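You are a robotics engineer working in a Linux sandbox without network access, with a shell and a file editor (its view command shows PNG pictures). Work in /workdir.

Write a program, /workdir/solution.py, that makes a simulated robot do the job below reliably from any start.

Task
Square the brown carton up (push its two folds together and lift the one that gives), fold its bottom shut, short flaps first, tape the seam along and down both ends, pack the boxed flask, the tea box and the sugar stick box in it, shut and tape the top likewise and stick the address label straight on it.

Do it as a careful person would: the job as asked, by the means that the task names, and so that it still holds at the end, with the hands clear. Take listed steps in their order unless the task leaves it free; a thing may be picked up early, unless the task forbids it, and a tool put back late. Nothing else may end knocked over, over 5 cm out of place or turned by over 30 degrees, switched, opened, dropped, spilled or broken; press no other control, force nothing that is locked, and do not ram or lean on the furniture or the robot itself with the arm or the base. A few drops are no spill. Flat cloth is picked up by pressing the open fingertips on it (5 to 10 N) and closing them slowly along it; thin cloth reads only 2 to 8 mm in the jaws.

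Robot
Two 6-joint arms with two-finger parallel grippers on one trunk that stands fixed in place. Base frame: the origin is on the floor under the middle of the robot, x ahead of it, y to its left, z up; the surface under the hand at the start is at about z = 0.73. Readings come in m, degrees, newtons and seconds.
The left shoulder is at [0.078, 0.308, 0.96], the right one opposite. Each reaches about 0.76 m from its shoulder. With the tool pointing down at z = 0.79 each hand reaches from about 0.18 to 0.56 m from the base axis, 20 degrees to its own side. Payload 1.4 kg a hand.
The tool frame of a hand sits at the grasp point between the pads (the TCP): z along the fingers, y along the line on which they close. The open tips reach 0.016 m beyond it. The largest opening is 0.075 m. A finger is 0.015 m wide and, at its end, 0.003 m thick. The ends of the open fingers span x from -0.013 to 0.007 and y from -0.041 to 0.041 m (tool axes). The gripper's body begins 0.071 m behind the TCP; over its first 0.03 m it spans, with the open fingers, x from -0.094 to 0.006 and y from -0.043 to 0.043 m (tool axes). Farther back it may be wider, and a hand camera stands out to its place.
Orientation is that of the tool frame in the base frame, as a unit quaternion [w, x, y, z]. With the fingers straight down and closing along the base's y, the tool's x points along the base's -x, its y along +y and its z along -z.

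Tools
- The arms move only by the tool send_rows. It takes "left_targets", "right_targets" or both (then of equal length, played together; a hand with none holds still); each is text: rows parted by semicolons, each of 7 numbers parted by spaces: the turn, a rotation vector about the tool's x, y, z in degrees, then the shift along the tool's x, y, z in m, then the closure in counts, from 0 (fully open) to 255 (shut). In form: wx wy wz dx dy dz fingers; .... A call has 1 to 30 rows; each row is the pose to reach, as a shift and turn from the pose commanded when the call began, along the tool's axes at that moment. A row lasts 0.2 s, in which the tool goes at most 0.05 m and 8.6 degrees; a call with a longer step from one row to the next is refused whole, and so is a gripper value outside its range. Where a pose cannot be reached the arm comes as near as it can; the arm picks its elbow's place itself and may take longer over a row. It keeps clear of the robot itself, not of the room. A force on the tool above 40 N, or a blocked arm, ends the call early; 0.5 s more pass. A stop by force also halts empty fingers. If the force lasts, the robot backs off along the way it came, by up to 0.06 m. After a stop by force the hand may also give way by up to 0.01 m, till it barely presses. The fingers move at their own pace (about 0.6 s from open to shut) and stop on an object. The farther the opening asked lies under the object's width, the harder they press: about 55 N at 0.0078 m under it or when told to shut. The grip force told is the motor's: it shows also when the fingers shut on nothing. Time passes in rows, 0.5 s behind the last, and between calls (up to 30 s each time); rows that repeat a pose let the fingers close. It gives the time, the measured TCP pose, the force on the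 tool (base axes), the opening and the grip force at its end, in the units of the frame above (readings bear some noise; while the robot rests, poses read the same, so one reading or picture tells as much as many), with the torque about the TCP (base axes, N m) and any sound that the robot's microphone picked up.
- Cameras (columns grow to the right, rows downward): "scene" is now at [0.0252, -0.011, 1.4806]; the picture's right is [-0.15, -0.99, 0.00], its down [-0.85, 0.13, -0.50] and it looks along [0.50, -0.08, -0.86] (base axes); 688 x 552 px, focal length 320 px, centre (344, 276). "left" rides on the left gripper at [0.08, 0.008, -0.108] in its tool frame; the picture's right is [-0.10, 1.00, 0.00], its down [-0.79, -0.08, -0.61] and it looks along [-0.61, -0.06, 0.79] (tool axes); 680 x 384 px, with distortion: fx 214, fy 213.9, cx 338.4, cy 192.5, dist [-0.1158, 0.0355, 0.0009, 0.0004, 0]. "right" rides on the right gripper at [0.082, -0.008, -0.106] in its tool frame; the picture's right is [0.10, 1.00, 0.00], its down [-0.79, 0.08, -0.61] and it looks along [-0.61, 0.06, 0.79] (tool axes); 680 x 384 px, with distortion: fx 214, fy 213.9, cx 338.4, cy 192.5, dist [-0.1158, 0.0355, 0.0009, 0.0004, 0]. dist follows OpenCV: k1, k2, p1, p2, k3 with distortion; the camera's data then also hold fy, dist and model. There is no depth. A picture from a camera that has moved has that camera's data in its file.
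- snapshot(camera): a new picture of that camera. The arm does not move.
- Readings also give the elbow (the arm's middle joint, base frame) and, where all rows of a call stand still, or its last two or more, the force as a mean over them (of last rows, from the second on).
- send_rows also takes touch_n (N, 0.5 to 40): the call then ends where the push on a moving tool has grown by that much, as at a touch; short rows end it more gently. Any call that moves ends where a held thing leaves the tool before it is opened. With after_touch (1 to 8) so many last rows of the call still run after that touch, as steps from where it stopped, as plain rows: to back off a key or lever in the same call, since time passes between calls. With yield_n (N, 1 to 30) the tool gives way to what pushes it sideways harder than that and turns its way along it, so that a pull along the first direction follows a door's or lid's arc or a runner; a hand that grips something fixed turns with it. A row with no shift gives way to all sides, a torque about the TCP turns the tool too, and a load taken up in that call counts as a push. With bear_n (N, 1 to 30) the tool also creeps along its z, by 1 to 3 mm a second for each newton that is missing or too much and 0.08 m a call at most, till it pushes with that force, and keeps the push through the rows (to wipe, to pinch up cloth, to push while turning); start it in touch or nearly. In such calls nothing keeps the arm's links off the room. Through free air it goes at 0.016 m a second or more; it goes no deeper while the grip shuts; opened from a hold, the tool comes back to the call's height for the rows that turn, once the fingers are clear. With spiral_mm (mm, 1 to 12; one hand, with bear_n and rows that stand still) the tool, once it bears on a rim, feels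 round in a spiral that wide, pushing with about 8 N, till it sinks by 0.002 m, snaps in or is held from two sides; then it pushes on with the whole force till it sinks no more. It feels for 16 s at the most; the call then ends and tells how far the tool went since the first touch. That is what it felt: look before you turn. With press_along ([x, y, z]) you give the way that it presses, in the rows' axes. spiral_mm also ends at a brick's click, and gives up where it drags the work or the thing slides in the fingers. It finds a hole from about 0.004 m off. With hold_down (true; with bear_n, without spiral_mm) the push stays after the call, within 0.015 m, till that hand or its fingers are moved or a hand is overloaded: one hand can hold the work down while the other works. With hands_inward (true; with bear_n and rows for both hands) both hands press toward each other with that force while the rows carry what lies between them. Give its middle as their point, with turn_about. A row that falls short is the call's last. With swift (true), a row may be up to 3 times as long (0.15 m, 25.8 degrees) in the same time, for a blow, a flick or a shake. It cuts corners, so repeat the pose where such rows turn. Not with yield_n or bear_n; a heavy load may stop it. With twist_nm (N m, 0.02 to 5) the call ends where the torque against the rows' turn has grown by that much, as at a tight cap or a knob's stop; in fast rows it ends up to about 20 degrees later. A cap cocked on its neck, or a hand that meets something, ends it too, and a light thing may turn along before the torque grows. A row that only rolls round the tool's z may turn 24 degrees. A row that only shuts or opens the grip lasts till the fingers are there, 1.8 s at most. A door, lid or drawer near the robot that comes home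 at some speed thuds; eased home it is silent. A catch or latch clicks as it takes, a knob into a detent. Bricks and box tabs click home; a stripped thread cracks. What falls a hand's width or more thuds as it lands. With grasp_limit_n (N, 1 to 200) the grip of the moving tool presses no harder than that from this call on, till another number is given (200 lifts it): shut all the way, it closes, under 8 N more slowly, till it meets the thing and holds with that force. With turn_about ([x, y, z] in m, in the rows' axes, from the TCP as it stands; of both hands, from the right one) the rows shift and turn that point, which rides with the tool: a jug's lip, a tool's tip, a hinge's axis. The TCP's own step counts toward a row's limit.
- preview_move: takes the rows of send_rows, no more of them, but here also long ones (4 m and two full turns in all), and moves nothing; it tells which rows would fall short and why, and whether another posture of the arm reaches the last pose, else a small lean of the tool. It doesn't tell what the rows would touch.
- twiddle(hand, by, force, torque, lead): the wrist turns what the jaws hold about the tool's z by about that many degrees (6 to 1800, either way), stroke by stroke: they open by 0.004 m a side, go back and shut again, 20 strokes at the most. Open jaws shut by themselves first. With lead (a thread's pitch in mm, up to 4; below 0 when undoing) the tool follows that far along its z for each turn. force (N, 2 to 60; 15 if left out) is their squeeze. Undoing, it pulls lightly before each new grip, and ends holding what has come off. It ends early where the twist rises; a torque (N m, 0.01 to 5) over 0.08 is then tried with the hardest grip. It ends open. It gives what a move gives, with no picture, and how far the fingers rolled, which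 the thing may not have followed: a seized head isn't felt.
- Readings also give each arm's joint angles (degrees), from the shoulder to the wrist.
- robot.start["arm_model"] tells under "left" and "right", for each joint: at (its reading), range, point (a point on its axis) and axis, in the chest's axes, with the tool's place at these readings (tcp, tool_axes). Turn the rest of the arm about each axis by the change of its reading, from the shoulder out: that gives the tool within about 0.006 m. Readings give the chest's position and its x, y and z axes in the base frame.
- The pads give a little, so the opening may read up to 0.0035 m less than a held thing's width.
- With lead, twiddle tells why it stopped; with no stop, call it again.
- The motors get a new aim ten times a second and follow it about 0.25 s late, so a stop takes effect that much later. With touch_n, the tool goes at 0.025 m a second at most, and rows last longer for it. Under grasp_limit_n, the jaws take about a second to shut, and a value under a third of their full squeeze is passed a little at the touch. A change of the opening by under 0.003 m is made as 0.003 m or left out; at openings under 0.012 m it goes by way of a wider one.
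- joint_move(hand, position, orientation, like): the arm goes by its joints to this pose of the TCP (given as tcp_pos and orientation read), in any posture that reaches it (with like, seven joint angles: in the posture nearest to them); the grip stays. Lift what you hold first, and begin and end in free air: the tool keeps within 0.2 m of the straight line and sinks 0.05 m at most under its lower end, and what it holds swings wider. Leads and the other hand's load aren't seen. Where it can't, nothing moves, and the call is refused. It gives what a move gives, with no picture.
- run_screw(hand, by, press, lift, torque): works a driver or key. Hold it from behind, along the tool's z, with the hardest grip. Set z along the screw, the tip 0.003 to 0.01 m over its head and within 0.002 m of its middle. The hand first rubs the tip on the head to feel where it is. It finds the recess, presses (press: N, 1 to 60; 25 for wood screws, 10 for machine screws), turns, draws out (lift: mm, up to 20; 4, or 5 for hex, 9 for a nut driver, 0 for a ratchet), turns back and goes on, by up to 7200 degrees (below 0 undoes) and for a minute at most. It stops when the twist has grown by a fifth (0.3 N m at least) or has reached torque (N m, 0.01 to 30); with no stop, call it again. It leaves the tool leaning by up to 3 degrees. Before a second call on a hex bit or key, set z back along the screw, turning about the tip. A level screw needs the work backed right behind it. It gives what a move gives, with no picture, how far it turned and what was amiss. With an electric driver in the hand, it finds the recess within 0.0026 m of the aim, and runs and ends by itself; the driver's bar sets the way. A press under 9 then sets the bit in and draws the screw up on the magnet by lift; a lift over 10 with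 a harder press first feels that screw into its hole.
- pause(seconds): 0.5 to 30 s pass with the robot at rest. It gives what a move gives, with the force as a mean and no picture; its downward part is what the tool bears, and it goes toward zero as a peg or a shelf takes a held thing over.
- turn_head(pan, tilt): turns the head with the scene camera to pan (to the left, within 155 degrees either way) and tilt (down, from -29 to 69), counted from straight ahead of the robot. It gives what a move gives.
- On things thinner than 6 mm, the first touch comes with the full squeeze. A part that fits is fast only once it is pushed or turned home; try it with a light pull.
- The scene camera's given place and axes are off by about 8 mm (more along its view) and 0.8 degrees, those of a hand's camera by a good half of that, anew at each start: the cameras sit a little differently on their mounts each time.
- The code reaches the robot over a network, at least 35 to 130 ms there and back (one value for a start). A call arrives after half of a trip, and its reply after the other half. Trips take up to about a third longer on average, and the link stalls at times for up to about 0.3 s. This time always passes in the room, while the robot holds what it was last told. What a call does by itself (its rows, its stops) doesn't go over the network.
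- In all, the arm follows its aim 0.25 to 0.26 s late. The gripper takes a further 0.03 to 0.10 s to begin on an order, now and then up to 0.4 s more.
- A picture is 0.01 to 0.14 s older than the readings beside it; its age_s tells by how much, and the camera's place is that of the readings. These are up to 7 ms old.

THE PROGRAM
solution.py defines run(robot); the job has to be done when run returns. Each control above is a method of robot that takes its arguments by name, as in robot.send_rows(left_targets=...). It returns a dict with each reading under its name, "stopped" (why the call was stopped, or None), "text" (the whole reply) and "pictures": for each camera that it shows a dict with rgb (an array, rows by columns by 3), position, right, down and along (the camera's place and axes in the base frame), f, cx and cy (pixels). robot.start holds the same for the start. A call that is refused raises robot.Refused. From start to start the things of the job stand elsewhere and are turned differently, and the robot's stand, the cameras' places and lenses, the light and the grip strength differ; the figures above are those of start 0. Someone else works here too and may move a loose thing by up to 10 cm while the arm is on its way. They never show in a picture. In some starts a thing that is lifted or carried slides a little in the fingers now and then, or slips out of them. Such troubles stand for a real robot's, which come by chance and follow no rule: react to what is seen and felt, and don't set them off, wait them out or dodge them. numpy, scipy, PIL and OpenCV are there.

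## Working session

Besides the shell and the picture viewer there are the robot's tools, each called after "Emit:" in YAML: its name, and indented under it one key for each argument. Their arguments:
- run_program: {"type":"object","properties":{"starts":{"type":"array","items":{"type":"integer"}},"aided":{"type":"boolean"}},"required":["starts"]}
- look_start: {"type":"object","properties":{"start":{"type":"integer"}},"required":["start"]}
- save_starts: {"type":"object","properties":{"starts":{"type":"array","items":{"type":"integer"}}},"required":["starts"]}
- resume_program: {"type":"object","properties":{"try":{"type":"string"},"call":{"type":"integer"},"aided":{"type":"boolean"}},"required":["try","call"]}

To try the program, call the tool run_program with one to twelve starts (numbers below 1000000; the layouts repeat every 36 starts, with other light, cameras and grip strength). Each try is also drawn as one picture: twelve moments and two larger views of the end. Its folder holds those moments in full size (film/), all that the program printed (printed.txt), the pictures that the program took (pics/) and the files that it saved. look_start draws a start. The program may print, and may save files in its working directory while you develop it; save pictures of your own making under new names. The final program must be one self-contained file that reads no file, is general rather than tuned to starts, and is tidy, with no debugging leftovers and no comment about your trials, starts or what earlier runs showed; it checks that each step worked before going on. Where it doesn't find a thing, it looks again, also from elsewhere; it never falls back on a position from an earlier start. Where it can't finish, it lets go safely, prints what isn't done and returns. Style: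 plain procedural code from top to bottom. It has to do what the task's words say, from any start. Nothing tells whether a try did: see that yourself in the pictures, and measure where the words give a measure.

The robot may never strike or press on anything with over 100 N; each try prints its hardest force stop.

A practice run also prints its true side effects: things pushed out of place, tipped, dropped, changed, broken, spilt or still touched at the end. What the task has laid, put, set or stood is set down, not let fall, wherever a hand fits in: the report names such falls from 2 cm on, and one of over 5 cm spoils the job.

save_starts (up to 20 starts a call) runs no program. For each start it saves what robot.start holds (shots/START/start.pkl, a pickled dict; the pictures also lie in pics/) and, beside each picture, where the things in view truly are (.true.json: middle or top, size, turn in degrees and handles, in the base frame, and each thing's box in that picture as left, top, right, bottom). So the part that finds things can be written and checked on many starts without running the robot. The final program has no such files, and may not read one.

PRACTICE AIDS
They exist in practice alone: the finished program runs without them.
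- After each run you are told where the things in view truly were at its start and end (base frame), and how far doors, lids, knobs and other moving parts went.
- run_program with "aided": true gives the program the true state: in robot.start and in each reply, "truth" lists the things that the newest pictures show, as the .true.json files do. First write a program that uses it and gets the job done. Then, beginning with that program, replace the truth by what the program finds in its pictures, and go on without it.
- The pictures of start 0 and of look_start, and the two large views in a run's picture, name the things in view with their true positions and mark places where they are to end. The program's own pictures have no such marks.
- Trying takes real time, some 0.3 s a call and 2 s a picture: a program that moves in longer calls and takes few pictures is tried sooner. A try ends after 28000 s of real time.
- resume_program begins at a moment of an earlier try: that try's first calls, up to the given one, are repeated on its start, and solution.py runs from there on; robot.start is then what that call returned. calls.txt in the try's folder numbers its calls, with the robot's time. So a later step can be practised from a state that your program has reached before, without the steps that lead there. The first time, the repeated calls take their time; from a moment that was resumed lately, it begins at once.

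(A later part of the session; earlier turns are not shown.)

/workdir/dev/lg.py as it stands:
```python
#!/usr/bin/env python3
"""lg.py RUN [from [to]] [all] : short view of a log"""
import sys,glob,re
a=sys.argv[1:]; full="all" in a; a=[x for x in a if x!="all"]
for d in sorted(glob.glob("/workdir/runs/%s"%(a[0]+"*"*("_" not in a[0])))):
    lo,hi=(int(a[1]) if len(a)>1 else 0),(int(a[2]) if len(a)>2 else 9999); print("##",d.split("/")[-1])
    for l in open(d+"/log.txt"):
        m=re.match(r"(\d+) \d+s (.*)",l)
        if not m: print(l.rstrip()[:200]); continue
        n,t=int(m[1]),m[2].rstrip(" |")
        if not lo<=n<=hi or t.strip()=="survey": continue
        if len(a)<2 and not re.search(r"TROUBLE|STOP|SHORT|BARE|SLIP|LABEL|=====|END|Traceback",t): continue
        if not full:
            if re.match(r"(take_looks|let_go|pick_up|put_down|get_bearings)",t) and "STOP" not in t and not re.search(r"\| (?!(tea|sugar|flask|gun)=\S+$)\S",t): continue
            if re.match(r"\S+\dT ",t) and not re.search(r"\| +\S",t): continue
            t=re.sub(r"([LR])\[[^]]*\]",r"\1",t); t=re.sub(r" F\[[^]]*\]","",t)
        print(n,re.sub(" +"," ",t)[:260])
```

Emit:
run_program:
  starts: [38,72,73,75,76,77,78,84,88,93,95,97]
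  aided: true

```text
start 38: the program ran to its end; ended at 980 s after 519 calls; force stops 0; side effects: none; picture: runs/120_start38/film.png
truly, at the start (base frame, m): boxed flask middle [0.399, 0.099, 0.757], turned 90.0 degrees; brown carton inside top [0.493, -0.215, 0.818], turned -90.0 degrees; tea box middle [0.518, 0.171, 0.751], turned 33.0 degrees; sugar stick box middle [0.548, -0.028, 0.747], turned 0.0 degrees; address label middle [0.663, 0.06, 0.805], turned -90.0 degrees; brown carton left bottom flap middle [0.448, -0.18, 0.739], turned to 0.0 degrees (shut 90.0, open 0.0); brown carton front bottom flap middle [0.444, -0.215, 0.732], turned to 0.0 degrees (shut 90.0, open 0.0); brown carton left wall middle [0.538, -0.18, 0.739], turned to 2.0 degrees (shut 90.0, open 0.0); brown carton back bottom flap middle [0.444, -0.385, 0.742], turned to 0.0 degrees (shut 90.0, open 0.0); brown carton back wall middle [0.538, -0.385, 0.742], turned to 178.0 degrees (shut 90.0, open 0.0); brown carton left top flap middle [0.628, -0.18, 0.739], turned to 0.0 degrees (shut 90.0, open 0.0)
truly, at the end (base frame, m): brown carton middle [0.44, -0.274, 0.782], turned 155.0 degrees; boxed flask middle [0.513, -0.149, 0.764], turned 155.0 degrees; sugar stick box middle [0.511, -0.268, 0.755], turned -23.0 degrees; address label middle [0.485, -0.151, 0.835], turned -115.0 degrees; brown carton front top flap middle [0.458, -0.235, 0.833], turned to 90.2 degrees (shut 90.0, open 0.0)
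truly, parts that move: brown carton left bottom flap turns from 90 (shut) to 0 (open) degrees: 0 at the start, -0.1 to 117.6 on the way, 89.8 at the end; brown carton front bottom flap turns from 90 (shut) to 0 (open) degrees: 0 at the start, 0 to 90.3 on the way, 90 at the end; brown carton left wall turns from 90 (shut) to 0 (open) degrees: 2 at the start, 2 to 103.9 on the way, 87.7 at the end; brown carton back bottom flap turns from 90 (shut) to 0 (open) degrees: 0 at the start, -8.2 to 90.3 on the way, 90 at the end; brown carton back wall turns from 90 (shut) to 0 (open) degrees: 178 at the start, 76.1 to 178 on the way, 92.3 at the end; brown carton left top flap turns from 90 (shut) to 0 (open) degrees: 0 at the start, -2 to 113.1 on the way, 90 at the end; brown carton front top flap turns from 90 (shut) to 0 (open) degrees: 0 at the start, -2.9 to 90.3 on the way, 90.2 at the end; brown carton back top flap turns from 90 (shut) to 0 (open) degrees: 0 at the start, -1.8 to 90.3 on the way, 90.2 at the end
The carton is packed, taped and labelled.

start 72: the program ran to its end; ended at 931 s after 499 calls; force stops 0; side effects: none; picture: runs/120_start72/film.png
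truly, at the start (base frame, m): boxed flask middle [0.328, 0.045, 0.757], turned -90.0 degrees; brown carton inside top [0.408, -0.221, 0.818], turned -90.0 degrees; tea box middle [0.43, 0.172, 0.751], turned 1.0 degrees; sugar stick box middle [0.448, -0.028, 0.747], turned 0.0 degrees; address label middle [0.563, 0.06, 0.805], turned -90.0 degrees; brown carton left bottom flap middle [0.363, -0.186, 0.739], turned to 0.0 degrees (shut 90.0, open 0.0); brown carton front bottom flap middle [0.359, -0.221, 0.732], turned to 0.0 degrees (shut 90.0, open 0.0); brown carton left wall middle [0.453, -0.186, 0.739], turned to 2.0 degrees (shut 90.0, open 0.0); brown carton back bottom flap middle [0.361, -0.391, 0.742], turned to 0.0 degrees (shut 90.0, open 0.0); brown carton back wall middle [0.454, -0.391, 0.742], turned to 178.0 degrees (shut 90.0, open 0.0); brown carton left top flap middle [0.543, -0.185, 0.739], turned to 0.0 degrees (shut 90.0, open 0.0); brown carton front top flap middle [0.547, -0.22, 0.732], turned to 0.0 degrees (shut 90.0, open 0.0); brown carton back top flap middle [0.548, -0.39, 0.742], turned to 0.0 degrees (shut 90.0, open 0.0); label feeder middle [0.589, 0.06, 0.767], turned -90.0 degrees
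truly, at the end (base frame, m): brown carton middle [0.441, -0.276, 0.782], turned 161.0 degrees; sugar stick box middle [0.506, -0.268, 0.755], turned -15.0 degrees; address label middle [0.481, -0.149, 0.835], turned -109.0 degrees; red tape gun middle [0.491, -0.641, 0.759], turned 11.0 degrees; brown carton front top flap middle [0.455, -0.235, 0.833], turned to 90.2 degrees (shut 90.0, open 0.0)
truly, parts that move: brown carton left bottom flap turns from 90 (shut) to 0 (open) degrees: 0 at the start, 0 to 115.7 on the way, 89.8 at the end; brown carton front bottom flap turns from 90 (shut) to 0 (open) degrees: 0 at the start, -1.5 to 90.3 on the way, 90 at the end; brown carton left wall turns from 90 (shut) to 0 (open) degrees: 2 at the start, 2 to 105.6 on the way, 87.7 at the end; brown carton back bottom flap turns from 90 (shut) to 0 (open) degrees: 0 at the start, -8.7 to 90.3 on the way, 90 at the end; brown carton back wall turns from 90 (shut) to 0 (open) degrees: 178 at the start, 74.4 to 178 on the way, 92.3 at the end; brown carton left top flap turns from 90 (shut) to 0 (open) degrees: 0 at the start, -3 to 115.2 on the way, 90 at the end; brown carton front top flap turns from 90 (shut) to 0 (open) degrees: 0 at the start, -1.8 to 90.3 on the way, 90.2 at the end; brown carton back top flap turns from 90 (shut) to 0 (open) degrees: 0 at the start, -1.4 to 90.3 on the way, 90.2 at the end
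The carton is packed, taped and labelled.

start 73: the program ran to its end; ended at 998 s after 525 calls; force stops 0; side effects: none; picture: runs/120_start73/film.png
truly, at the start (base frame, m): boxed flask middle [0.322, 0.136, 0.757], turned -105.0 degrees; brown carton inside top [0.478, -0.108, 0.818], turned -110.0 degrees; tea box middle [0.488, 0.178, 0.751], turned 106.0 degrees; sugar stick box middle [0.444, 0.075, 0.747], turned 2.0 degrees; address label middle [0.582, 0.186, 0.805], turned -95.0 degrees; brown carton front bottom flap middle [0.432, -0.091, 0.732], turned to 0.0 degrees (shut 90.0, open 0.0); brown carton back bottom flap middle [0.374, -0.251, 0.742], turned to 0.0 degrees (shut 90.0, open 0.0); brown carton left bottom flap middle [0.448, -0.06, 0.739], turned to 0.0 degrees (shut 90.0, open 0.0); brown carton right bottom flap middle [0.366, -0.286, 0.735], turned to -0.0 degrees (shut 90.0, open 0.0); brown carton back wall middle [0.462, -0.283, 0.742], turned to 178.0 degrees (shut 90.0, open 0.0); brown carton left wall middle [0.532, -0.09, 0.739], turned to 2.0 degrees (shut 90.0, open 0.0); brown carton front top flap middle [0.608, -0.155, 0.732], turned to 0.0 degrees (shut 90.0, open 0.0); brown carton left top flap middle [0.617, -0.121, 0.739], turned to 0.0 degrees (shut 90.0, open 0.0); brown carton back top flap middle [0.551, -0.315, 0.742], turned to 0.0 degrees (shut 90.0, open 0.0)
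truly, at the end (base frame, m): brown carton middle [0.44, -0.231, 0.782], turned 154.0 degrees; brown carton inside top [0.479, -0.153, 0.738], turned 154.0 degrees; sugar stick box middle [0.501, -0.231, 0.755], turned -26.0 degrees; address label middle [0.5, -0.111, 0.835], turned -117.0 degrees; red tape gun middle [0.552, -0.54, 0.759], turned 18.0 degrees
truly, parts that move: brown carton front bottom flap turns from 90 (shut) to 0 (open) degrees: 0 at the start, -0.8 to 90.3 on the way, 90 at the end; brown carton back bottom flap turns from 90 (shut) to 0 (open) degrees: 0 at the start, -7.5 to 90.3 on the way, 90 at the end; brown carton left bottom flap turns from 90 (shut) to 0 (open) degrees: 0 at the start, -0.4 to 124 on the way, 89.8 at the end; brown carton right bottom flap turns from 90 (shut) to 0 (open) degrees: -0 at the start, -1.2 to 119.2 on the way, 89.7 at the end; brown carton back wall turns from 90 (shut) to 0 (open) degrees: 178 at the start, 75.8 to 178 on the way, 92.3 at the end; brown carton left wall turns from 90 (shut) to 0 (open) degrees: 2 at the start, 2 to 104.2 on the way, 87.7 at the end; brown carton front top flap turns from 90 (shut) to 0 (open) degrees: 0 at the start, -2.1 to 90.3 on the way, 90.2 at the end; brown carton left top flap turns from 90 (shut) to 0 (open) degrees: 0 at the start, -2.1 to 115.1 on the way, 90 at the end
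Trying to pack the flask: stopped in row 7 (left hand): the held thing left the tool; the commanded pose is now the measured one.
Trying to pack the sugar: stopped in row 6 (left hand): the held thing left the tool; the commanded pose is now the measured one.
The carton is packed, taped and labelled.

start 75: the program ran to its end; ended at 908 s after 498 calls; force stops 0; side effects: none; picture: runs/120_start75/film.png
truly, at the start (base frame, m): boxed flask middle [0.322, 0.074, 0.757], turned -85.0 degrees; brown carton inside top [0.384, -0.193, 0.818], turned -96.0 degrees; tea box middle [0.37, 0.254, 0.751], turned 131.0 degrees; sugar stick box middle [0.48, 0.046, 0.747], turned 77.0 degrees; address label middle [0.587, 0.097, 0.805], turned -98.0 degrees; brown carton left bottom flap middle [0.342, -0.153, 0.739], turned to 0.0 degrees (shut 90.0, open 0.0); brown carton front bottom flap middle [0.335, -0.187, 0.732], turned to 0.0 degrees (shut 90.0, open 0.0); brown carton left wall middle [0.432, -0.163, 0.739], turned to 2.0 degrees (shut 90.0, open 0.0); brown carton back bottom flap middle [0.316, -0.356, 0.742], turned to 0.0 degrees (shut 90.0, open 0.0); brown carton back wall middle [0.409, -0.367, 0.742], turned to 178.0 degrees (shut 90.0, open 0.0); brown carton left top flap middle [0.521, -0.173, 0.739], turned to 0.0 degrees (shut 90.0, open 0.0); brown carton front top flap middle [0.521, -0.208, 0.732], turned to 0.0 degrees (shut 90.0, open 0.0); brown carton back top flap middle [0.503, -0.377, 0.742], turned to 0.0 degrees (shut 90.0, open 0.0); label feeder middle [0.613, 0.094, 0.767], turned -98.0 degrees
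truly, at the end (base frame, m): brown carton middle [0.429, -0.254, 0.782], turned 149.0 degrees; sugar stick box middle [0.497, -0.257, 0.755], turned 147.0 degrees; address label middle [0.492, -0.141, 0.835], turned -121.0 degrees; red tape gun middle [0.493, -0.595, 0.759], turned -1.0 degrees
truly, parts that move: brown carton left bottom flap turns from 90 (shut) to 0 (open) degrees: 0 at the start, -0.3 to 120.2 on the way, 89.8 at the end; brown carton front bottom flap turns from 90 (shut) to 0 (open) degrees: 0 at the start, -0.6 to 90.3 on the way, 90 at the end; brown carton left wall turns from 90 (shut) to 0 (open) degrees: 2 at the start, 2 to 103 on the way, 87.8 at the end; brown carton back bottom flap turns from 90 (shut) to 0 (open) degrees: 0 at the start, -8.4 to 90.3 on the way, 90 at the end; brown carton back wall turns from 90 (shut) to 0 (open) degrees: 178 at the start, 77 to 178 on the way, 92.2 at the end; brown carton left top flap turns from 90 (shut) to 0 (open) degrees: 0 at the start, -2.4 to 115 on the way, 90 at the end; brown carton front top flap turns from 90 (shut) to 0 (open) degrees: 0 at the start, -3 to 90.3 on the way, 90.2 at the end; brown carton back top flap turns from 90 (shut) to 0 (open) degrees: 0 at the start, -1.1 to 90.3 on the way, 90.2 at the end
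The carton is packed, taped and labelled.

start 76: the program ran to its end; ended at 963 s after 530 calls; force stops 0; side effects: none; picture: runs/120_start76/film.png
truly, at the start (base frame, m): boxed flask middle [0.274, 0.046, 0.757], turned -90.0 degrees; brown carton inside top [0.403, -0.241, 0.818], turned -108.0 degrees; tea box middle [0.39, 0.109, 0.751], turned 17.0 degrees; sugar stick box middle [0.439, -0.071, 0.747], turned -12.0 degrees; address label middle [0.536, 0.096, 0.805], turned -121.0 degrees; brown carton front bottom flap middle [0.356, -0.226, 0.732], turned to 0.0 degrees (shut 90.0, open 0.0); brown carton left bottom flap middle [0.371, -0.193, 0.739], turned to 0.0 degrees (shut 90.0, open 0.0); brown carton back bottom flap middle [0.302, -0.387, 0.742], turned to 0.0 degrees (shut 90.0, open 0.0); brown carton right bottom flap middle [0.295, -0.421, 0.735], turned to -0.0 degrees (shut 90.0, open 0.0); brown carton left wall middle [0.456, -0.222, 0.739], turned to 2.0 degrees (shut 90.0, open 0.0); brown carton back wall middle [0.391, -0.416, 0.742], turned to 178.0 degrees (shut 90.0, open 0.0); brown carton front top flap middle [0.534, -0.285, 0.732], turned to 0.0 degrees (shut 90.0, open 0.0); brown carton left top flap middle [0.541, -0.25, 0.739], turned to 0.0 degrees (shut 90.0, open 0.0); brown carton back top flap middle [0.48, -0.446, 0.742], turned to 0.0 degrees (shut 90.0, open 0.0)
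truly, at the end (base frame, m): brown carton middle [0.438, -0.214, 0.782], turned 153.0 degrees; brown carton inside top [0.477, -0.137, 0.738], turned 153.0 degrees; sugar stick box middle [0.502, -0.217, 0.755], turned -24.0 degrees; address label middle [0.497, -0.1, 0.835], turned -118.0 degrees
truly, parts that move: brown carton front bottom flap turns from 90 (shut) to 0 (open) degrees: 0 at the start, -1 to 90.3 on the way, 90 at the end; brown carton left bottom flap turns from 90 (shut) to 0 (open) degrees: 0 at the start, 0 to 125 on the way, 89.8 at the end; brown carton back bottom flap turns from 90 (shut) to 0 (open) degrees: 0 at the start, -8.3 to 90.3 on the way, 90 at the end; brown carton right bottom flap turns from 90 (shut) to 0 (open) degrees: -0 at the start, -0.2 to 130 on the way, 89.7 at the end; brown carton left wall turns from 90 (shut) to 0 (open) degrees: 2 at the start, 2 to 102.9 on the way, 89.2 at the end; brown carton back wall turns from 90 (shut) to 0 (open) degrees: 178 at the start, 77.1 to 178 on the way, 90.8 at the end; brown carton front top flap turns from 90 (shut) to 0 (open) degrees: 0 at the start, -3.2 to 90.3 on the way, 90.2 at the end; brown carton left top flap turns from 90 (shut) to 0 (open) degrees: 0 at the start, -1.8 to 115.2 on the way, 90 at the end
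The carton is packed, taped and labelled.

start 77: the program ran to its end; ended at 1031 s after 581 calls; force stops 0; side effects: none; picture: runs/120_start77/film.png
truly, at the start (base frame, m): brown carton middle [0.471, -0.166, 0.732], turned -96.0 degrees; boxed flask middle [0.371, 0.077, 0.757], turned -84.0 degrees; brown carton inside top [0.427, -0.161, 0.818], turned -96.0 degrees; tea box middle [0.565, 0.171, 0.751], turned -99.0 degrees; sugar stick box middle [0.512, 0.023, 0.747], turned -8.0 degrees; address label middle [0.649, 0.028, 0.805], turned -103.0 degrees; brown carton front bottom flap middle [0.378, -0.156, 0.732], turned to 0.0 degrees (shut 90.0, open 0.0); brown carton left bottom flap middle [0.386, -0.121, 0.739], turned to 0.0 degrees (shut 90.0, open 0.0); brown carton back bottom flap middle [0.361, -0.325, 0.742], turned to 0.0 degrees (shut 90.0, open 0.0); brown carton left wall middle [0.475, -0.131, 0.739], turned to 2.0 degrees (shut 90.0, open 0.0); brown carton back wall middle [0.454, -0.335, 0.742], turned to 178.0 degrees (shut 90.0, open 0.0); brown carton left top flap middle [0.564, -0.14, 0.739], turned to 0.0 degrees (shut 90.0, open 0.0); brown carton front top flap middle [0.565, -0.175, 0.732], turned to 0.0 degrees (shut 90.0, open 0.0); brown carton back top flap middle [0.547, -0.344, 0.742], turned to 0.0 degrees (shut 90.0, open 0.0); label feeder middle [0.674, 0.022, 0.767], turned -103.0 degrees
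truly, at the end (base frame, m): brown carton middle [0.425, -0.26, 0.782], turned 148.0 degrees; sugar stick box middle [0.494, -0.263, 0.755], turned -34.0 degrees; address label middle [0.492, -0.146, 0.835], turned -123.0 degrees; brown carton front top flap middle [0.447, -0.224, 0.833], turned to 90.2 degrees (shut 90.0, open 0.0)
truly, parts that move: brown carton front bottom flap turns from 90 (shut) to 0 (open) degrees: 0 at the start, -6 to 90.3 on the way, 90 at the end; brown carton left bottom flap turns from 90 (shut) to 0 (open) degrees: 0 at the start, 0 to 115.6 on the way, 89.8 at the end; brown carton back bottom flap turns from 90 (shut) to 0 (open) degrees: 0 at the start, -7.8 to 90.3 on the way, 90 at the end; brown carton left wall turns from 90 (shut) to 0 (open) degrees: 2 at the start, 2 to 105.1 on the way, 87.7 at the end; brown carton back wall turns from 90 (shut) to 0 (open) degrees: 178 at the start, 74.9 to 178 on the way, 92.3 at the end; brown carton left top flap turns from 90 (shut) to 0 (open) degrees: 0 at the start, -2.1 to 114.8 on the way, 89.9 at the end; brown carton front top flap turns from 90 (shut) to 0 (open) degrees: 0 at the start, -2.1 to 90.3 on the way, 90.2 at the end; brown carton back top flap turns from 90 (shut) to 0 (open) degrees: 0 at the start, -1.4 to 90.3 on the way, 90.2 at the end
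Trying to shut and tape the bottom: the tape has a gap.
The carton is packed, taped and labelled.

start 78: the program ran to its end; ended at 930 s after 490 calls; force stops 0; side effects: none; picture: runs/120_start78/film.png
truly, at the start (base frame, m): boxed flask middle [0.447, 0.199, 0.757], turned -94.0 degrees; brown carton inside top [0.472, -0.153, 0.818], turned -93.0 degrees; tea box middle [0.618, 0.25, 0.751], turned -66.0 degrees; sugar stick box middle [0.577, 0.067, 0.747], turned -2.0 degrees; address label middle [0.692, 0.1, 0.805], turned -84.0 degrees; brown carton left bottom flap middle [0.428, -0.116, 0.739], turned to 0.0 degrees (shut 90.0, open 0.0); brown carton front bottom flap middle [0.422, -0.15, 0.732], turned to 0.0 degrees (shut 90.0, open 0.0); brown carton left wall middle [0.518, -0.12, 0.739], turned to 2.0 degrees (shut 90.0, open 0.0); brown carton back bottom flap middle [0.414, -0.32, 0.742], turned to 0.0 degrees (shut 90.0, open 0.0); brown carton back wall middle [0.507, -0.325, 0.742], turned to 178.0 degrees (shut 90.0, open 0.0); brown carton left top flap middle [0.608, -0.125, 0.739], turned to 0.0 degrees (shut 90.0, open 0.0); brown carton back top flap middle [0.601, -0.33, 0.742], turned to 0.0 degrees (shut 90.0, open 0.0); label feeder middle [0.718, 0.103, 0.767], turned -84.0 degrees
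truly, at the end (base frame, m): brown carton middle [0.434, -0.245, 0.782], turned 146.0 degrees; brown carton inside top [0.483, -0.173, 0.738], turned 146.0 degrees; sugar stick box middle [0.503, -0.253, 0.755], turned -33.0 degrees; address label middle [0.504, -0.138, 0.835], turned -125.0 degrees
truly, parts that move: brown carton left bottom flap turns from 90 (shut) to 0 (open) degrees: 0 at the start, 0 to 113.6 on the way, 89.8 at the end; brown carton front bottom flap turns from 90 (shut) to 0 (open) degrees: 0 at the start, -1.5 to 90.3 on the way, 90 at the end; brown carton left wall turns from 90 (shut) to 0 (open) degrees: 2 at the start, 2 to 106 on the way, 87.7 at the end; brown carton back bottom flap turns from 90 (shut) to 0 (open) degrees: 0 at the start, -7.3 to 90.3 on the way, 90 at the end; brown carton back wall turns from 90 (shut) to 0 (open) degrees: 178 at the start, 74 to 178 on the way, 92.3 at the end; brown carton left top flap turns from 90 (shut) to 0 (open) degrees: 0 at the start, -2.3 to 115.1 on the way, 90 at the end; brown carton back top flap turns from 90 (shut) to 0 (open) degrees: 0 at the start, -1.6 to 90.3 on the way, 90.2 at the end; brown carton front top flap turns from 90 (shut) to 0 (open) degrees: 0 at the start, -3.7 to 90.3 on the way, 90.2 at the end
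The carton is packed, taped and labelled.

start 84: the program ran to its end; ended at 935 s after 502 calls; force stops 0; side effects: none; picture: runs/120_start84/film.png
truly, at the start (base frame, m): brown carton middle [0.479, -0.229, 0.732], turned -71.0 degrees; boxed flask middle [0.332, 0.096, 0.757], turned -86.0 degrees; brown carton inside top [0.437, -0.244, 0.818], turned -71.0 degrees; tea box middle [0.459, 0.054, 0.751], turned 18.0 degrees; sugar stick box middle [0.479, 0.201, 0.747], turned -163.0 degrees; address label middle [0.635, -0.008, 0.805], turned -86.0 degrees; brown carton left bottom flap middle [0.382, -0.226, 0.739], turned to 0.0 degrees (shut 90.0, open 0.0); brown carton front bottom flap middle [0.39, -0.261, 0.732], turned to 0.0 degrees (shut 90.0, open 0.0); brown carton left wall middle [0.467, -0.196, 0.739], turned to 2.0 degrees (shut 90.0, open 0.0); brown carton back bottom flap middle [0.447, -0.421, 0.742], turned to 0.0 degrees (shut 90.0, open 0.0); brown carton left top flap middle [0.552, -0.166, 0.739], turned to 0.0 degrees (shut 90.0, open 0.0); brown carton back wall middle [0.535, -0.39, 0.742], turned to 178.0 degrees (shut 90.0, open 0.0); brown carton front top flap middle [0.567, -0.198, 0.732], turned to 0.0 degrees (shut 90.0, open 0.0); brown carton back top flap middle [0.624, -0.359, 0.742], turned to 0.0 degrees (shut 90.0, open 0.0)
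truly, at the end (base frame, m): brown carton middle [0.452, -0.342, 0.782], turned 164.0 degrees; sugar stick box middle [0.522, -0.331, 0.755], turned 163.0 degrees; address label middle [0.489, -0.217, 0.835], turned -107.0 degrees; brown carton front top flap middle [0.464, -0.301, 0.833], turned to 90.2 degrees (shut 90.0, open 0.0); brown carton right top flap middle [0.4, -0.236, 0.829], turned to 89.9 degrees (shut 90.0, open 0.0); brown carton right wall middle [0.359, -0.224, 0.782], turned to 89.2 degrees (shut 90.0, open 0.0)
truly, parts that move: brown carton left bottom flap turns from 90 (shut) to 0 (open) degrees: 0 at the start, 0 to 126.8 on the way, 89.7 at the end; brown carton front bottom flap turns from 90 (shut) to 0 (open) degrees: 0 at the start, -1.2 to 90.3 on the way, 90 at the end; brown carton left wall turns from 90 (shut) to 0 (open) degrees: 2 at the start, 2 to 135 on the way, 89.2 at the end; brown carton back bottom flap turns from 90 (shut) to 0 (open) degrees: 0 at the start, -8.2 to 90.3 on the way, 90 at the end; brown carton left top flap turns from 90 (shut) to 0 (open) degrees: 0 at the start, -2.1 to 110.5 on the way, 90 at the end; brown carton back wall turns from 90 (shut) to 0 (open) degrees: 178 at the start, 45 to 178 on the way, 90.8 at the end; brown carton front top flap turns from 90 (shut) to 0 (open) degrees: 0 at the start, -3.1 to 90.3 on the way, 90.2 at the end; brown carton back top flap turns from 90 (shut) to 0 (open) degrees: 0 at the start, -1.4 to 90.3 on the way, 90.2 at the end
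The carton is packed, taped and labelled.

start 88: the program ran to its end; ended at 950 s after 548 calls; force stops 0; side effects: none; picture: runs/120_start88/film.png
truly, at the start (base frame, m): boxed flask middle [0.318, 0.051, 0.757], turned 84.0 degrees; brown carton inside top [0.452, -0.183, 0.818], turned -103.0 degrees; tea box middle [0.459, 0.156, 0.751], turned -5.0 degrees; sugar stick box middle [0.444, -0.003, 0.747], turned -9.0 degrees; address label middle [0.609, 0.086, 0.805], turned -102.0 degrees; brown carton left bottom flap middle [0.415, -0.139, 0.739], turned to 0.0 degrees (shut 90.0, open 0.0); brown carton front bottom flap middle [0.404, -0.172, 0.732], turned to 0.0 degrees (shut 90.0, open 0.0); brown carton back bottom flap middle [0.366, -0.338, 0.742], turned to 0.0 degrees (shut 90.0, open 0.0); brown carton left wall middle [0.503, -0.159, 0.739], turned to 2.0 degrees (shut 90.0, open 0.0); brown carton right bottom flap middle [0.362, -0.373, 0.735], turned to -0.0 degrees (shut 90.0, open 0.0); brown carton back wall middle [0.458, -0.359, 0.742], turned to 178.0 degrees (shut 90.0, open 0.0); brown carton left top flap middle [0.591, -0.178, 0.739], turned to 0.0 degrees (shut 90.0, open 0.0); brown carton back top flap middle [0.549, -0.379, 0.742], turned to 0.0 degrees (shut 90.0, open 0.0)
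truly, at the end (base frame, m): brown carton middle [0.414, -0.253, 0.782], turned 151.0 degrees; sugar stick box middle [0.486, -0.257, 0.755], turned -30.0 degrees; address label middle [0.484, -0.14, 0.835], turned -120.0 degrees; red tape gun middle [0.533, -0.616, 0.759], turned -15.0 degrees
truly, parts that move: brown carton left bottom flap turns from 90 (shut) to 0 (open) degrees: 0 at the start, 0 to 125.5 on the way, 89.7 at the end; brown carton front bottom flap turns from 90 (shut) to 0 (open) degrees: 0 at the start, -0.5 to 90.3 on the way, 90 at the end; brown carton back bottom flap turns from 90 (shut) to 0 (open) degrees: 0 at the start, -8.9 to 90.3 on the way, 90 at the end; brown carton left wall turns from 90 (shut) to 0 (open) degrees: 2 at the start, 2 to 104.2 on the way, 91.2 at the end; brown carton right bottom flap turns from 90 (shut) to 0 (open) degrees: -0 at the start, -0.3 to 120.2 on the way, 89.7 at the end; brown carton back wall turns from 90 (shut) to 0 (open) degrees: 178 at the start, 75.8 to 178 on the way, 88.8 at the end; brown carton left top flap turns from 90 (shut) to 0 (open) degrees: 0 at the start, -2.1 to 113.8 on the way, 90 at the end; brown carton back top flap turns from 90 (shut) to 0 (open) degrees: 0 at the start, -2.7 to 90.3 on the way, 90.2 at the end
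Trying to square the carton: stopped in row 5 (left hand): the held thing left the tool; the commanded pose is now the measured one.
Trying to pack the tea: stopped in row 6 (left hand): the held thing left the tool; the commanded pose is now the measured one.
Trying to pack the sugar: stopped in row 7 (left hand): the held thing left the tool; the commanded pose is now the measured one.
The carton is packed, taped and labelled.

start 93: the program ran to its end; ended at 984 s after 530 calls; force stops 0; side effects: none; picture: runs/120_start93/film.png
truly, at the start (base frame, m): brown carton middle [0.522, -0.238, 0.732], turned -84.0 degrees; boxed flask middle [0.416, 0.023, 0.757], turned -88.0 degrees; brown carton inside top [0.478, -0.242, 0.818], turned -84.0 degrees; tea box middle [0.55, 0.036, 0.751], turned -177.0 degrees; sugar stick box middle [0.706, -0.039, 0.747], turned 0.0 degrees; address label middle [0.68, 0.081, 0.805], turned -68.0 degrees; brown carton left bottom flap middle [0.429, -0.212, 0.739], turned to 0.0 degrees (shut 90.0, open 0.0); brown carton front bottom flap middle [0.429, -0.247, 0.732], turned to 0.0 degrees (shut 90.0, open 0.0); brown carton left wall middle [0.518, -0.203, 0.739], turned to 2.0 degrees (shut 90.0, open 0.0); brown carton back bottom flap middle [0.447, -0.416, 0.742], turned to 0.0 degrees (shut 90.0, open 0.0); brown carton back wall middle [0.54, -0.406, 0.742], turned to 178.0 degrees (shut 90.0, open 0.0); brown carton left top flap middle [0.608, -0.193, 0.739], turned to 0.0 degrees (shut 90.0, open 0.0); brown carton front top flap middle [0.616, -0.228, 0.732], turned to 0.0 degrees (shut 90.0, open 0.0); brown carton back top flap middle [0.634, -0.397, 0.742], turned to 0.0 degrees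 (shut 90.0, open 0.0)
truly, at the end (base frame, m): brown carton middle [0.45, -0.319, 0.782], turned 149.0 degrees; sugar stick box middle [0.519, -0.323, 0.755], turned -29.0 degrees; address label middle [0.518, -0.207, 0.835], turned -122.0 degrees; brown carton front top flap middle [0.472, -0.282, 0.833], turned to 90.2 degrees (shut 90.0, open 0.0)
truly, parts that move: brown carton left bottom flap turns from 90 (shut) to 0 (open) degrees: 0 at the start, 0 to 118 on the way, 89.8 at the end; brown carton front bottom flap turns from 90 (shut) to 0 (open) degrees: 0 at the start, -3.1 to 90.3 on the way, 90 at the end; brown carton left wall turns from 90 (shut) to 0 (open) degrees: 2 at the start, 2 to 135 on the way, 87.7 at the end; brown carton back bottom flap turns from 90 (shut) to 0 (open) degrees: 0 at the start, -7.8 to 90.3 on the way, 90 at the end; brown carton back wall turns from 90 (shut) to 0 (open) degrees: 178 at the start, 45 to 178 on the way, 92.3 at the end; brown carton left top flap turns from 90 (shut) to 0 (open) degrees: 0 at the start, -2.7 to 113.6 on the way, 89.9 at the end; brown carton front top flap turns from 90 (shut) to 0 (open) degrees: 0 at the start, -3.2 to 90.3 on the way, 90.2 at the end; brown carton back top flap turns from 90 (shut) to 0 (open) degrees: 0 at the start, -1.7 to 90.3 on the way, 90.2 at the end
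The carton is packed, taped and labelled.

start 95: the program ran to its end; ended at 627 s after 332 calls; force stops 0; side effects: none; picture: runs/120_start95/film.png
truly, at the start (base frame, m): boxed flask middle [0.372, 0.21, 0.757], turned -90.0 degrees; brown carton inside top [0.364, -0.082, 0.818], turned -86.0 degrees; tea box middle [0.526, 0.362, 0.751], turned 42.0 degrees; sugar stick box middle [0.48, 0.13, 0.747], turned 7.0 degrees; address label middle [0.64, 0.196, 0.805], turned -116.0 degrees; brown carton left bottom flap middle [0.317, -0.05, 0.739], turned to 0.0 degrees (shut 90.0, open 0.0); brown carton front bottom flap middle [0.315, -0.086, 0.732], turned to 0.0 degrees (shut 90.0, open 0.0); brown carton left wall middle [0.406, -0.044, 0.739], turned to 2.0 degrees (shut 90.0, open 0.0); brown carton back bottom flap middle [0.328, -0.255, 0.742], turned to 0.0 degrees (shut 90.0, open 0.0); brown carton left top flap middle [0.496, -0.037, 0.739], turned to 0.0 degrees (shut 90.0, open 0.0); brown carton back wall middle [0.421, -0.248, 0.742], turned to 178.0 degrees (shut 90.0, open 0.0); brown carton front top flap middle [0.502, -0.072, 0.732], turned to 0.0 degrees (shut 90.0, open 0.0); brown carton back top flap middle [0.515, -0.242, 0.742], turned to 0.0 degrees (shut 90.0, open 0.0); label feeder middle [0.663, 0.184, 0.767], turned -116.0 degrees
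truly, at the end (base frame, m): brown carton middle [0.33, -0.092, 0.782], turned 122.0 degrees; boxed flask middle [0.457, -0.026, 0.764], turned -58.0 degrees; brown carton inside top [0.403, -0.046, 0.738], turned 122.0 degrees; tea box middle [0.626, 0.396, 0.751], turned 84.0 degrees; sugar stick box middle [0.467, 0.414, 0.747], turned 81.0 degrees; address label middle [0.64, 0.195, 0.805], turned -116.0 degrees; red tape gun middle [0.424, -0.502, 0.759], turned 64.0 degrees
truly, parts that move: brown carton left bottom flap turns from 90 (shut) to 0 (open) degrees: 0 at the start, -1.1 to 123.2 on the way, 89.9 at the end; brown carton front bottom flap turns from 90 (shut) to 0 (open) degrees: 0 at the start, -1.1 to 90.3 on the way, 90.2 at the end; brown carton left wall turns from 90 (shut) to 0 (open) degrees: 2 at the start, 2 to 104.6 on the way, 87.7 at the end; brown carton back bottom flap turns from 90 (shut) to 0 (open) degrees: 0 at the start, -6.9 to 90.3 on the way, 90.2 at the end; brown carton left top flap turns from 90 (shut) to 0 (open) degrees: 0 at the start, -3.2 to 11.9 on the way, -0.7 at the end; brown carton back wall turns from 90 (shut) to 0 (open) degrees: 178 at the start, 75.4 to 178 on the way, 92.3 at the end; brown carton front top flap turns from 90 (shut) to 0 (open) degrees: 0 at the start, -1.1 to 4.9 on the way, -0.7 at the end; brown carton back top flap turns from 90 (shut) to 0 (open) degrees: 0 at the start, -1.7 to 2 on the way, 0.5 at the end
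Trying to pack the tea: the tea was moved.
Trying to pack the tea: the fingers don't get down beside the tea.
Trying to pack the tea: the fingers don't get down beside the tea.
Trying to pack the tea: the fingers don't get down beside the tea.
Trying to pack the tea: the fingers don't get down beside the tea.
Not done: pack the tea, pack the sugar, shut and tape the top, put the gun back, stick the label on.

start 97: the program ran to its end; ended at 984 s after 523 calls; force stops 0; side effects: none; picture: runs/120_start97/film.png
truly, at the start (base frame, m): brown carton middle [0.4, -0.092, 0.732], turned -87.0 degrees; boxed flask middle [0.288, 0.256, 0.757], turned -87.0 degrees; brown carton inside top [0.355, -0.094, 0.818], turned -87.0 degrees; tea box middle [0.446, 0.206, 0.751], turned -16.0 degrees; sugar stick box middle [0.422, 0.102, 0.747], turned -177.0 degrees; address label middle [0.574, 0.148, 0.805], turned -76.0 degrees; brown carton left bottom flap middle [0.309, -0.061, 0.739], turned to 0.0 degrees (shut 90.0, open 0.0); brown carton front bottom flap middle [0.306, -0.096, 0.732], turned to 0.0 degrees (shut 90.0, open 0.0); brown carton left wall middle [0.398, -0.057, 0.739], turned to 2.0 degrees (shut 90.0, open 0.0); brown carton back bottom flap middle [0.314, -0.266, 0.742], turned to 0.0 degrees (shut 90.0, open 0.0); label feeder middle [0.599, 0.154, 0.767], turned -76.0 degrees; brown carton back wall middle [0.408, -0.262, 0.742], turned to 178.0 degrees (shut 90.0, open 0.0); brown carton left top flap middle [0.488, -0.053, 0.739], turned to 0.0 degrees (shut 90.0, open 0.0); brown carton front top flap middle [0.494, -0.087, 0.732], turned to 0.0 degrees (shut 90.0, open 0.0); brown carton back top flap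 middle [0.502, -0.257, 0.742], turned to 0.0 degrees (shut 90.0, open 0.0)
truly, at the end (base frame, m): brown carton middle [0.41, -0.253, 0.782], turned 147.0 degrees; brown carton inside top [0.456, -0.18, 0.738], turned 147.0 degrees; sugar stick box middle [0.469, -0.257, 0.755], turned 147.0 degrees; address label middle [0.476, -0.146, 0.835], turned -123.0 degrees; red tape gun middle [0.4, -0.475, 0.759], turned 8.0 degrees
truly, parts that move: brown carton left bottom flap turns from 90 (shut) to 0 (open) degrees: 0 at the start, -0.1 to 137.9 on the way, 89.8 at the end; brown carton front bottom flap turns from 90 (shut) to 0 (open) degrees: 0 at the start, -2.1 to 90.3 on the way, 90 at the end; brown carton left wall turns from 90 (shut) to 0 (open) degrees: 2 at the start, 2 to 107.3 on the way, 87.7 at the end; brown carton back bottom flap turns from 90 (shut) to 0 (open) degrees: 0 at the start, -7 to 90.3 on the way, 90 at the end; brown carton back wall turns from 90 (shut) to 0 (open) degrees: 178 at the start, 72.7 to 178 on the way, 92.3 at the end; brown carton left top flap turns from 90 (shut) to 0 (open) degrees: 0 at the start, -2.7 to 115.3 on the way, 90 at the end; brown carton front top flap turns from 90 (shut) to 0 (open) degrees: 0 at the start, -3.2 to 90.3 on the way, 90.2 at the end; brown carton back top flap turns from 90 (shut) to 0 (open) degrees: 0 at the start, -1.6 to 90.3 on the way, 90.2 at the end
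Trying to square the carton: the sugar was moved.
The carton is packed, taped and labelled.
```

```bash
cd /workdir && python3 dev/lg.py 120_start95 && grep -n "tea" runs/120_start95/log.txt | cut -c1-260 | head -60
```

```text
## 120_start95
0 ===== 0 find the things real 0s
30 ===== 1 square the carton real 46s
95 ===== 2 stand it bottom up real 169s
107 ===== 3 shut and tape the bottom real 197s
180  SLIP [2,0,-1] -0.7 err[3,0,-5] tilt 89.4 err[3,0,-4] tilt 90.1 true 90
229  BARE 0
231  BARE 0
232 ===== 4 lay it on its end real 492s
249 ===== 5 stand it upright real 524s
261 ===== 6 pack the flask real 550s
281 ===== 7 pack the tea real 584s
287 TROUBLE pick_up:1064 the tea was moved
289 ===== 7 pack the tea real 592s
296 TROUBLE pick_up:1072 the fingers don't get down beside the tea
300 ===== 7 pack the tea real 618s
307 TROUBLE pick_up:1072 the fingers don't get down beside the tea
311 ===== 7 pack the tea real 643s
318 TROUBLE pick_up:1072 the fingers don't get down beside the tea
322 ===== 7 pack the tea real 669s
329 TROUBLE pick_up:1072 the fingers don't get down beside the tea
332 END real 692s
4:5 8s   survey  [flask 0.75 [373,213] 90 err [1,3] -0] [tea 0.81 [527,364] 43 err [1,2] 1] [sugar 0.80 [483,133] 6 err [3,3] -1] [flat 0.88 [414,-164] 4] [gun 0.81 [578,-505] 19] [feeder 0.74 [664,186] -26] [leaflet 0.69 [774,-134] -6] 
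31:40 69s   find  [tea 0.00 ]
42:51 84s   find  [tea 0.73 [529,367] 45 err [3,5] 3]
50:59 95s   find  [tea 0.82 [526,365] 43 err [-1,4] 1]
54:63 102s pick_up:1079 |L[524,364,835] e[-3,0,-8] r1 F[-6,-1,-2] o50.8 | tea=[524,360,820,43,0]  
56:65 104s put_down:1089T |L[567,404,846] e[0,-1,3] r0 F[-6,-1,-1] o50.8 | tea=[569,397,831,83,1]  
57:67 105s put_down:1093 |L[568,405,785] e[1,-1,2] r1 F[-1,-1,1] o50.8 | tea=[570,398,770,84,1]  
58:68 106s put_down:1097 |L[567,405,766] e[0,0,2] r0 F[-1,1,1] o50.8 | tea=[569,398,751,84,0]  
87:97 167s   survey  [tea 0.69 [571,401] 83 err [2,3] -1] 
167:178 334s   find  [tea 0.00 ]
193:204 376s steady:1795 |L[497,-72,950] e[0,0,-1] r1 F[7,-4,1] o0.0 |R e[-4,1,0] r1 F[1,0,2] o21.8 |  
194:205 377s steady:1796 |L[498,-72,938] e[1,0,2] r1 F[5,-4,5] o0.0 |R e[-4,1,0] r1 F[0,0,2] o21.8 |  
195:206 379s steady:1799 |L[494,-71,934] e[-2,1,-4] r1 F[-5,4,11] o0.0 |R e[-4,1,0] r1 F[1,1,2] o21.8 |  
211:221 407s   find  [tea 0.63 [572,404] 83 err [3,6] -1]
273:281 525s ===== 7 pack the tea real 584s
277:284 528s pick_up:1057T |L[575,437,832] e[0,0,4] r0 F[6,1,0] o75.0 | tea=[608,397,751,84,0]  
278:285 528s   find  [tea 0.80 [625,402] 84 err [-1,6] 0]
279:286 532s pick_up:1062T |L[201,562,1020] e[1,2,0] r1 F[2,3,2] o75.0 | tea=[626,396,751,84,0]  
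281:287 532s TROUBLE pick_up:1064 the tea was moved
283:289 532s ===== 7 pack the tea real 592s
288:293 546s   find  [tea 0.80 [625,404] 84 err [-1,8] -0]
292:296 550s TROUBLE pick_up:1072 the fingers don't get down beside the tea
296:300 556s ===== 7 pack the tea real 618s
301:304 570s   find  [tea 0.77 [627,404] 83 err [1,8] -1]
305:307 573s TROUBLE pick_up:1072 the fingers don't get down beside the tea
309:311 580s ===== 7 pack the tea real 643s
314:315 593s   find  [tea 0.79 [626,403] 83 err [0,7] -1]
318:318 597s TROUBLE pick_up:1072 the fingers don't get down beside the tea
322:322 603s ===== 7 pack the tea real 669s
327:326 616s   find  [tea 0.79 [626,404] 83 err [0,8] -1]
331:329 620s TROUBLE pick_up:1072 the fingers don't get down beside the tea
```

View /workdir/runs/120_start95/film.png

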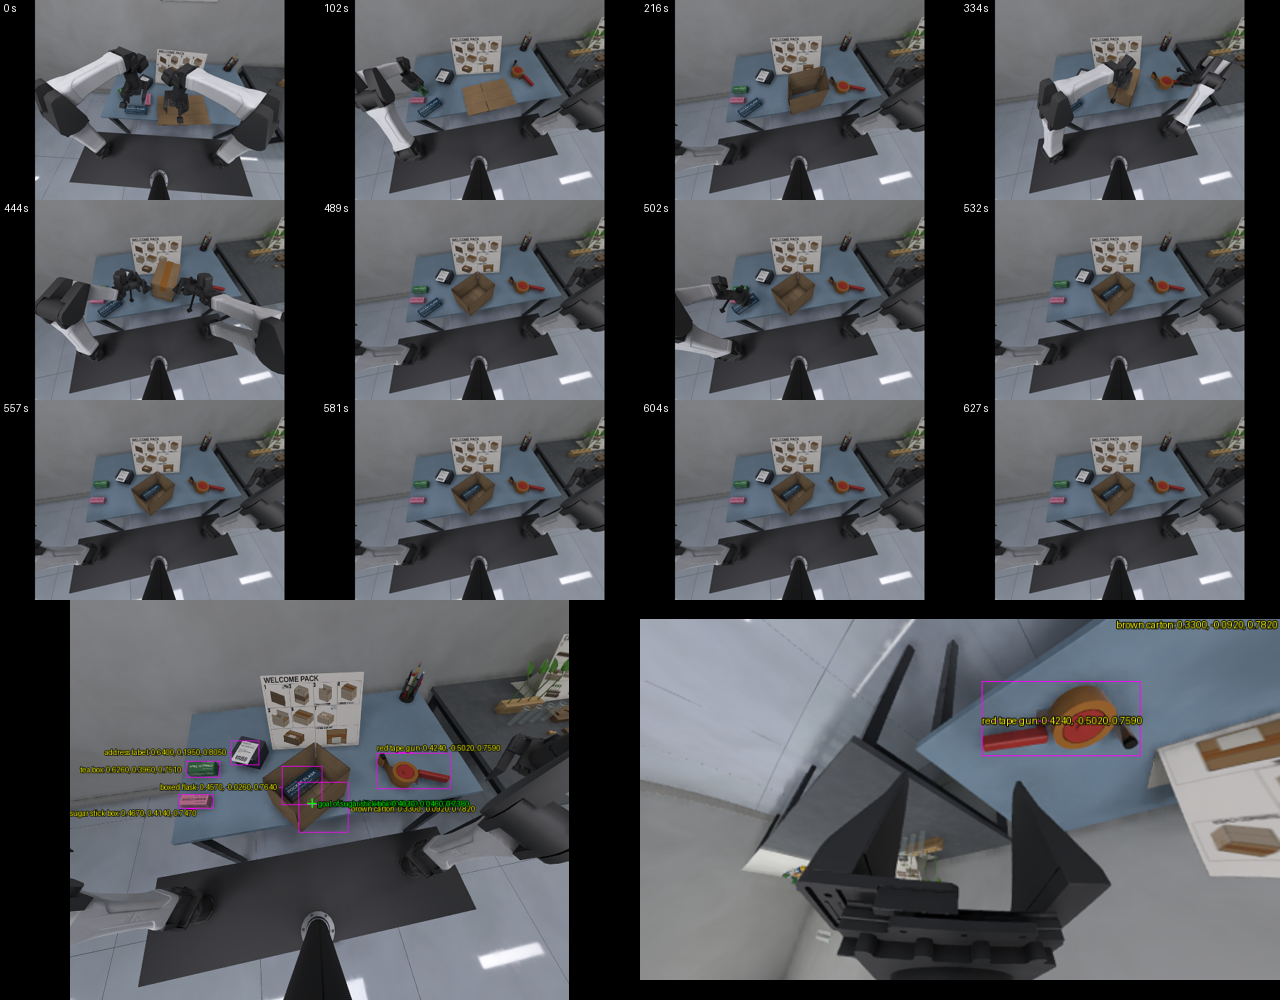

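```bash
cd /workdir && python3 dev/lg.py 120_start95 281 310 all; cat src/6_pack.py; ls runs/120_start95/dbg | tail -32
```

```text
## 120_start95
281 pack:2085T |L[202,561,1020] e[2,1,0] r0 F[3,3,2] o75.0
281 ===== 7 pack the tea real 584s
282  carton prepare:2309 upright 0.85 [405,-43] 33 sh1 err [2,3] 1
283  plan 0.1s
284 pick_up:1057T |L[575,437,832] e[0,0,4] r0 F[6,1,0] o75.0 | tea=[608,397,751,84,0]
285  find [tea 0.80 [625,402] 84 err [-1,6] 0]
286 pick_up:1062T |L[201,562,1020] e[1,2,0] r1 F[2,3,2] o75.0 | tea=[626,396,751,84,0]
287 TROUBLE pick_up:1064 the tea was moved
289  carton recognise_carton:921 upright 0.85 [405,-43] 33 sh0 err [2,3] 1 upright:0.85
289 ===== 7 pack the tea real 592s
290  carton prepare:2309 upright 0.85 [405,-43] 33 sh1 err [2,3] 1
291  plan 0.1s
292 pick_up:1057T |L[607,370,828] e[-18,0,0] r1 F[-6,0,2] o75.0
293  find [tea 0.80 [625,404] 84 err [-1,8] -0]
294 pick_up:1066 |L[609,372,805] e[-14,-1,-3] r0 F[5,0,0] o75.0
295 pick_up:1068 |L[615,372,793] e[-8,-1,25] r1 F[-5,1,6] o75.0
296 pick_up:1071 |L[615,372,791] e[-8,-1,23] r1 F[-6,0,10] o75.0
296 TROUBLE pick_up:1072 the fingers don't get down beside the tea
298 let_go:1143 |L[596,331,846] e[-13,1,-7] r1 F[-4,0,0] o75.0
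299 stand_back:2361T |L[200,562,1020] e[0,2,0] r0 F[2,1,1] o75.0
300  carton recognise_carton:921 upright 0.85 [405,-43] 33 sh0 err [2,3] 1 upright:0.85
300 ===== 7 pack the tea real 618s
301  carton prepare:2309 upright 0.85 [405,-43] 33 sh0 err [2,3] 1
302  plan 0.1s
303 pick_up:1057T |L[607,368,825] e[-18,-1,-3] r1 F[7,0,-1] o75.0
304  find [tea 0.77 [627,404] 83 err [1,8] -1]
305 pick_up:1066 |L[611,370,808] e[-13,-2,0] r1 F[-5,0,2] o75.0
306 pick_up:1068 |L[614,372,791] e[-10,-1,23] r1 F[-8,0,7] o75.0
307 pick_up:1071 |L[614,371,789] e[-10,-1,21] r1 F[2,0,12] o75.0
307 TROUBLE pick_up:1072 the fingers don't get down beside the tea
309 let_go:1143 |L[595,331,843] e[-14,1,-9] r1 F[0,0,-1] o75.0
310 stand_back:2361T |L[200,561,1020] e[0,1,0] r0 F[1,0,0] o75.0
# ---------------------------------------------------------------- packing

# The boxes lie side by side along the seam. For each: where it is grasped, its middle along the carton, where across it
# the box comes down, pushes to make room and ends, and the tilt that keeps the hand off the wall.
LANES = {"flask": (0.015, 0.02, (0.035, 0.054, 0.051), 22), "tea": (0.035, 0.003, (-0.015, 0.007, 0.003), 14),
         "sugar": (0.01, 0.05, (-0.056, -0.037, -0.054), -18)}


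def packing_grasp(name):
    return box_grasp(name, 55, LANES[name][0])


def packing_yaw(name, things):
    """How well the left hand can take a box for packing, and the box's yaw counted from the end that suits."""
    centre, yaw, _ = things[name]
    others = [thing for other, thing in things.items() if other != name]
    return max((grasp_ease("left", packing_grasp(name), (centre, turned), others), turned) for turned in (wrap(yaw), wrap(yaw + 180)))


def in_carton(grasp, size, place, along, across, rise, tilt, width=0.0, borne=1.0):
    """A box whose middle is over this place in the carton, and its lowest edge `rise` over the floor."""
    axes = turn(Z, place[1] - 90) @ turn(X, tilt)
    low = size[1] / 2 * sin(abs(tilt)) + size[2] / 2 * cos(tilt)
    middle = on_table(*place[0][:2]) + turn(Z, place[1]) @ [across, -along, 0.0075 + low + rise]
    return holding(grasp, middle - axes[:, 2] * size[2] / 2, axes, width, borne)


def packing_ease(place, things):
    ways = []
    for name, (ahead, along, (_, _, across), tilt) in LANES.items():
        size = BOXES[name][0]
        grasp = (name, np.array([ahead, 0, size[2]]), tool(0, 55))
        ways += [in_carton(grasp, size, place, along, 0, 0.21, 0), in_carton(grasp, size, place, along, across, 0, tilt)]
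    return ease("left", ways, things)


def pack(name):
    prepare(name)
    if name in DONE:
        return
    for _ in range(2):
        if packing_ease(THINGS["carton"], obstacles("carton")) < 0 and apart(THINGS["carton"], PLAN["pack"]) > 0.03:
            tow(PLAN["pack"])
    grasp, (_, along, (first, pushed, last), tilt) = packing_grasp(name), LANES[name]
    pick_up("left", grasp, packing_yaw(name, THINGS)[1])
    place, size = find_carton(), ARMS["left"]["source"][2]

    def at(*stage):
        return in_carton(grasp, size, place, along, *stage)

    travel("left", at(0, 0.225, 0))
    confirm_carton()
    move("left", at(0, 0.2, 0), speed=0.06)
    trim("left")
    try:
        move("left", at(0, 0.13, 0), at(first / 2, 0.09, tilt / 2), speed=0.08)
        for nearer in (0, 0.012, 0.024):
            move("left", at(first - nearer, 0.06, tilt), at(first - nearer, 0.01, tilt), speed=0.06)
            if lag("left")[2] < 0.018:
                break
        move("left", at(pushed - nearer, 0.01, tilt), at(last - nearer, 0.006, tilt), speed=0.05)
        last -= nearer
        move("left", at(last, -0.004, tilt, 0, 0), speed=0.04)
        check(lag("left")[2] < 0.032, "the %s doesn't get down into the carton" % name)
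        width = opening("left") + 0.007
        ARMS["left"]["held"] = []
        move("left", *[at(last, 0, tilt, width, 0)] * 3, at(last - 0.04 * sin(tilt), 0.04, tilt, width, 0), speed=0.05)
    finally:
        width = 0.0 if ARMS["left"]["held"] else 0.04
        if width:
            DONE.add(name)
        move("left", at(0, 0.1, 0, width, 0), at(0, 0.22, 0, width, 0), speed=0.12)
    rest("left")


look_249.pkl
look_250.pkl
look_251.pkl
look_252.pkl
look_254.pkl
look_261.pkl
look_262.pkl
look_263.pkl
look_265.pkl
look_270.pkl
look_271.pkl
look_273.pkl
look_282.pkl
look_283.pkl
look_285.pkl
look_287.pkl
look_289.pkl
look_290.pkl
look_291.pkl
look_293.pkl
look_300.pkl
look_301.pkl
look_302.pkl
look_304.pkl
look_311.pkl
look_312.pkl
look_313.pkl
look_315.pkl
look_322.pkl
look_323.pkl
look_324.pkl
look_326.pkl
```

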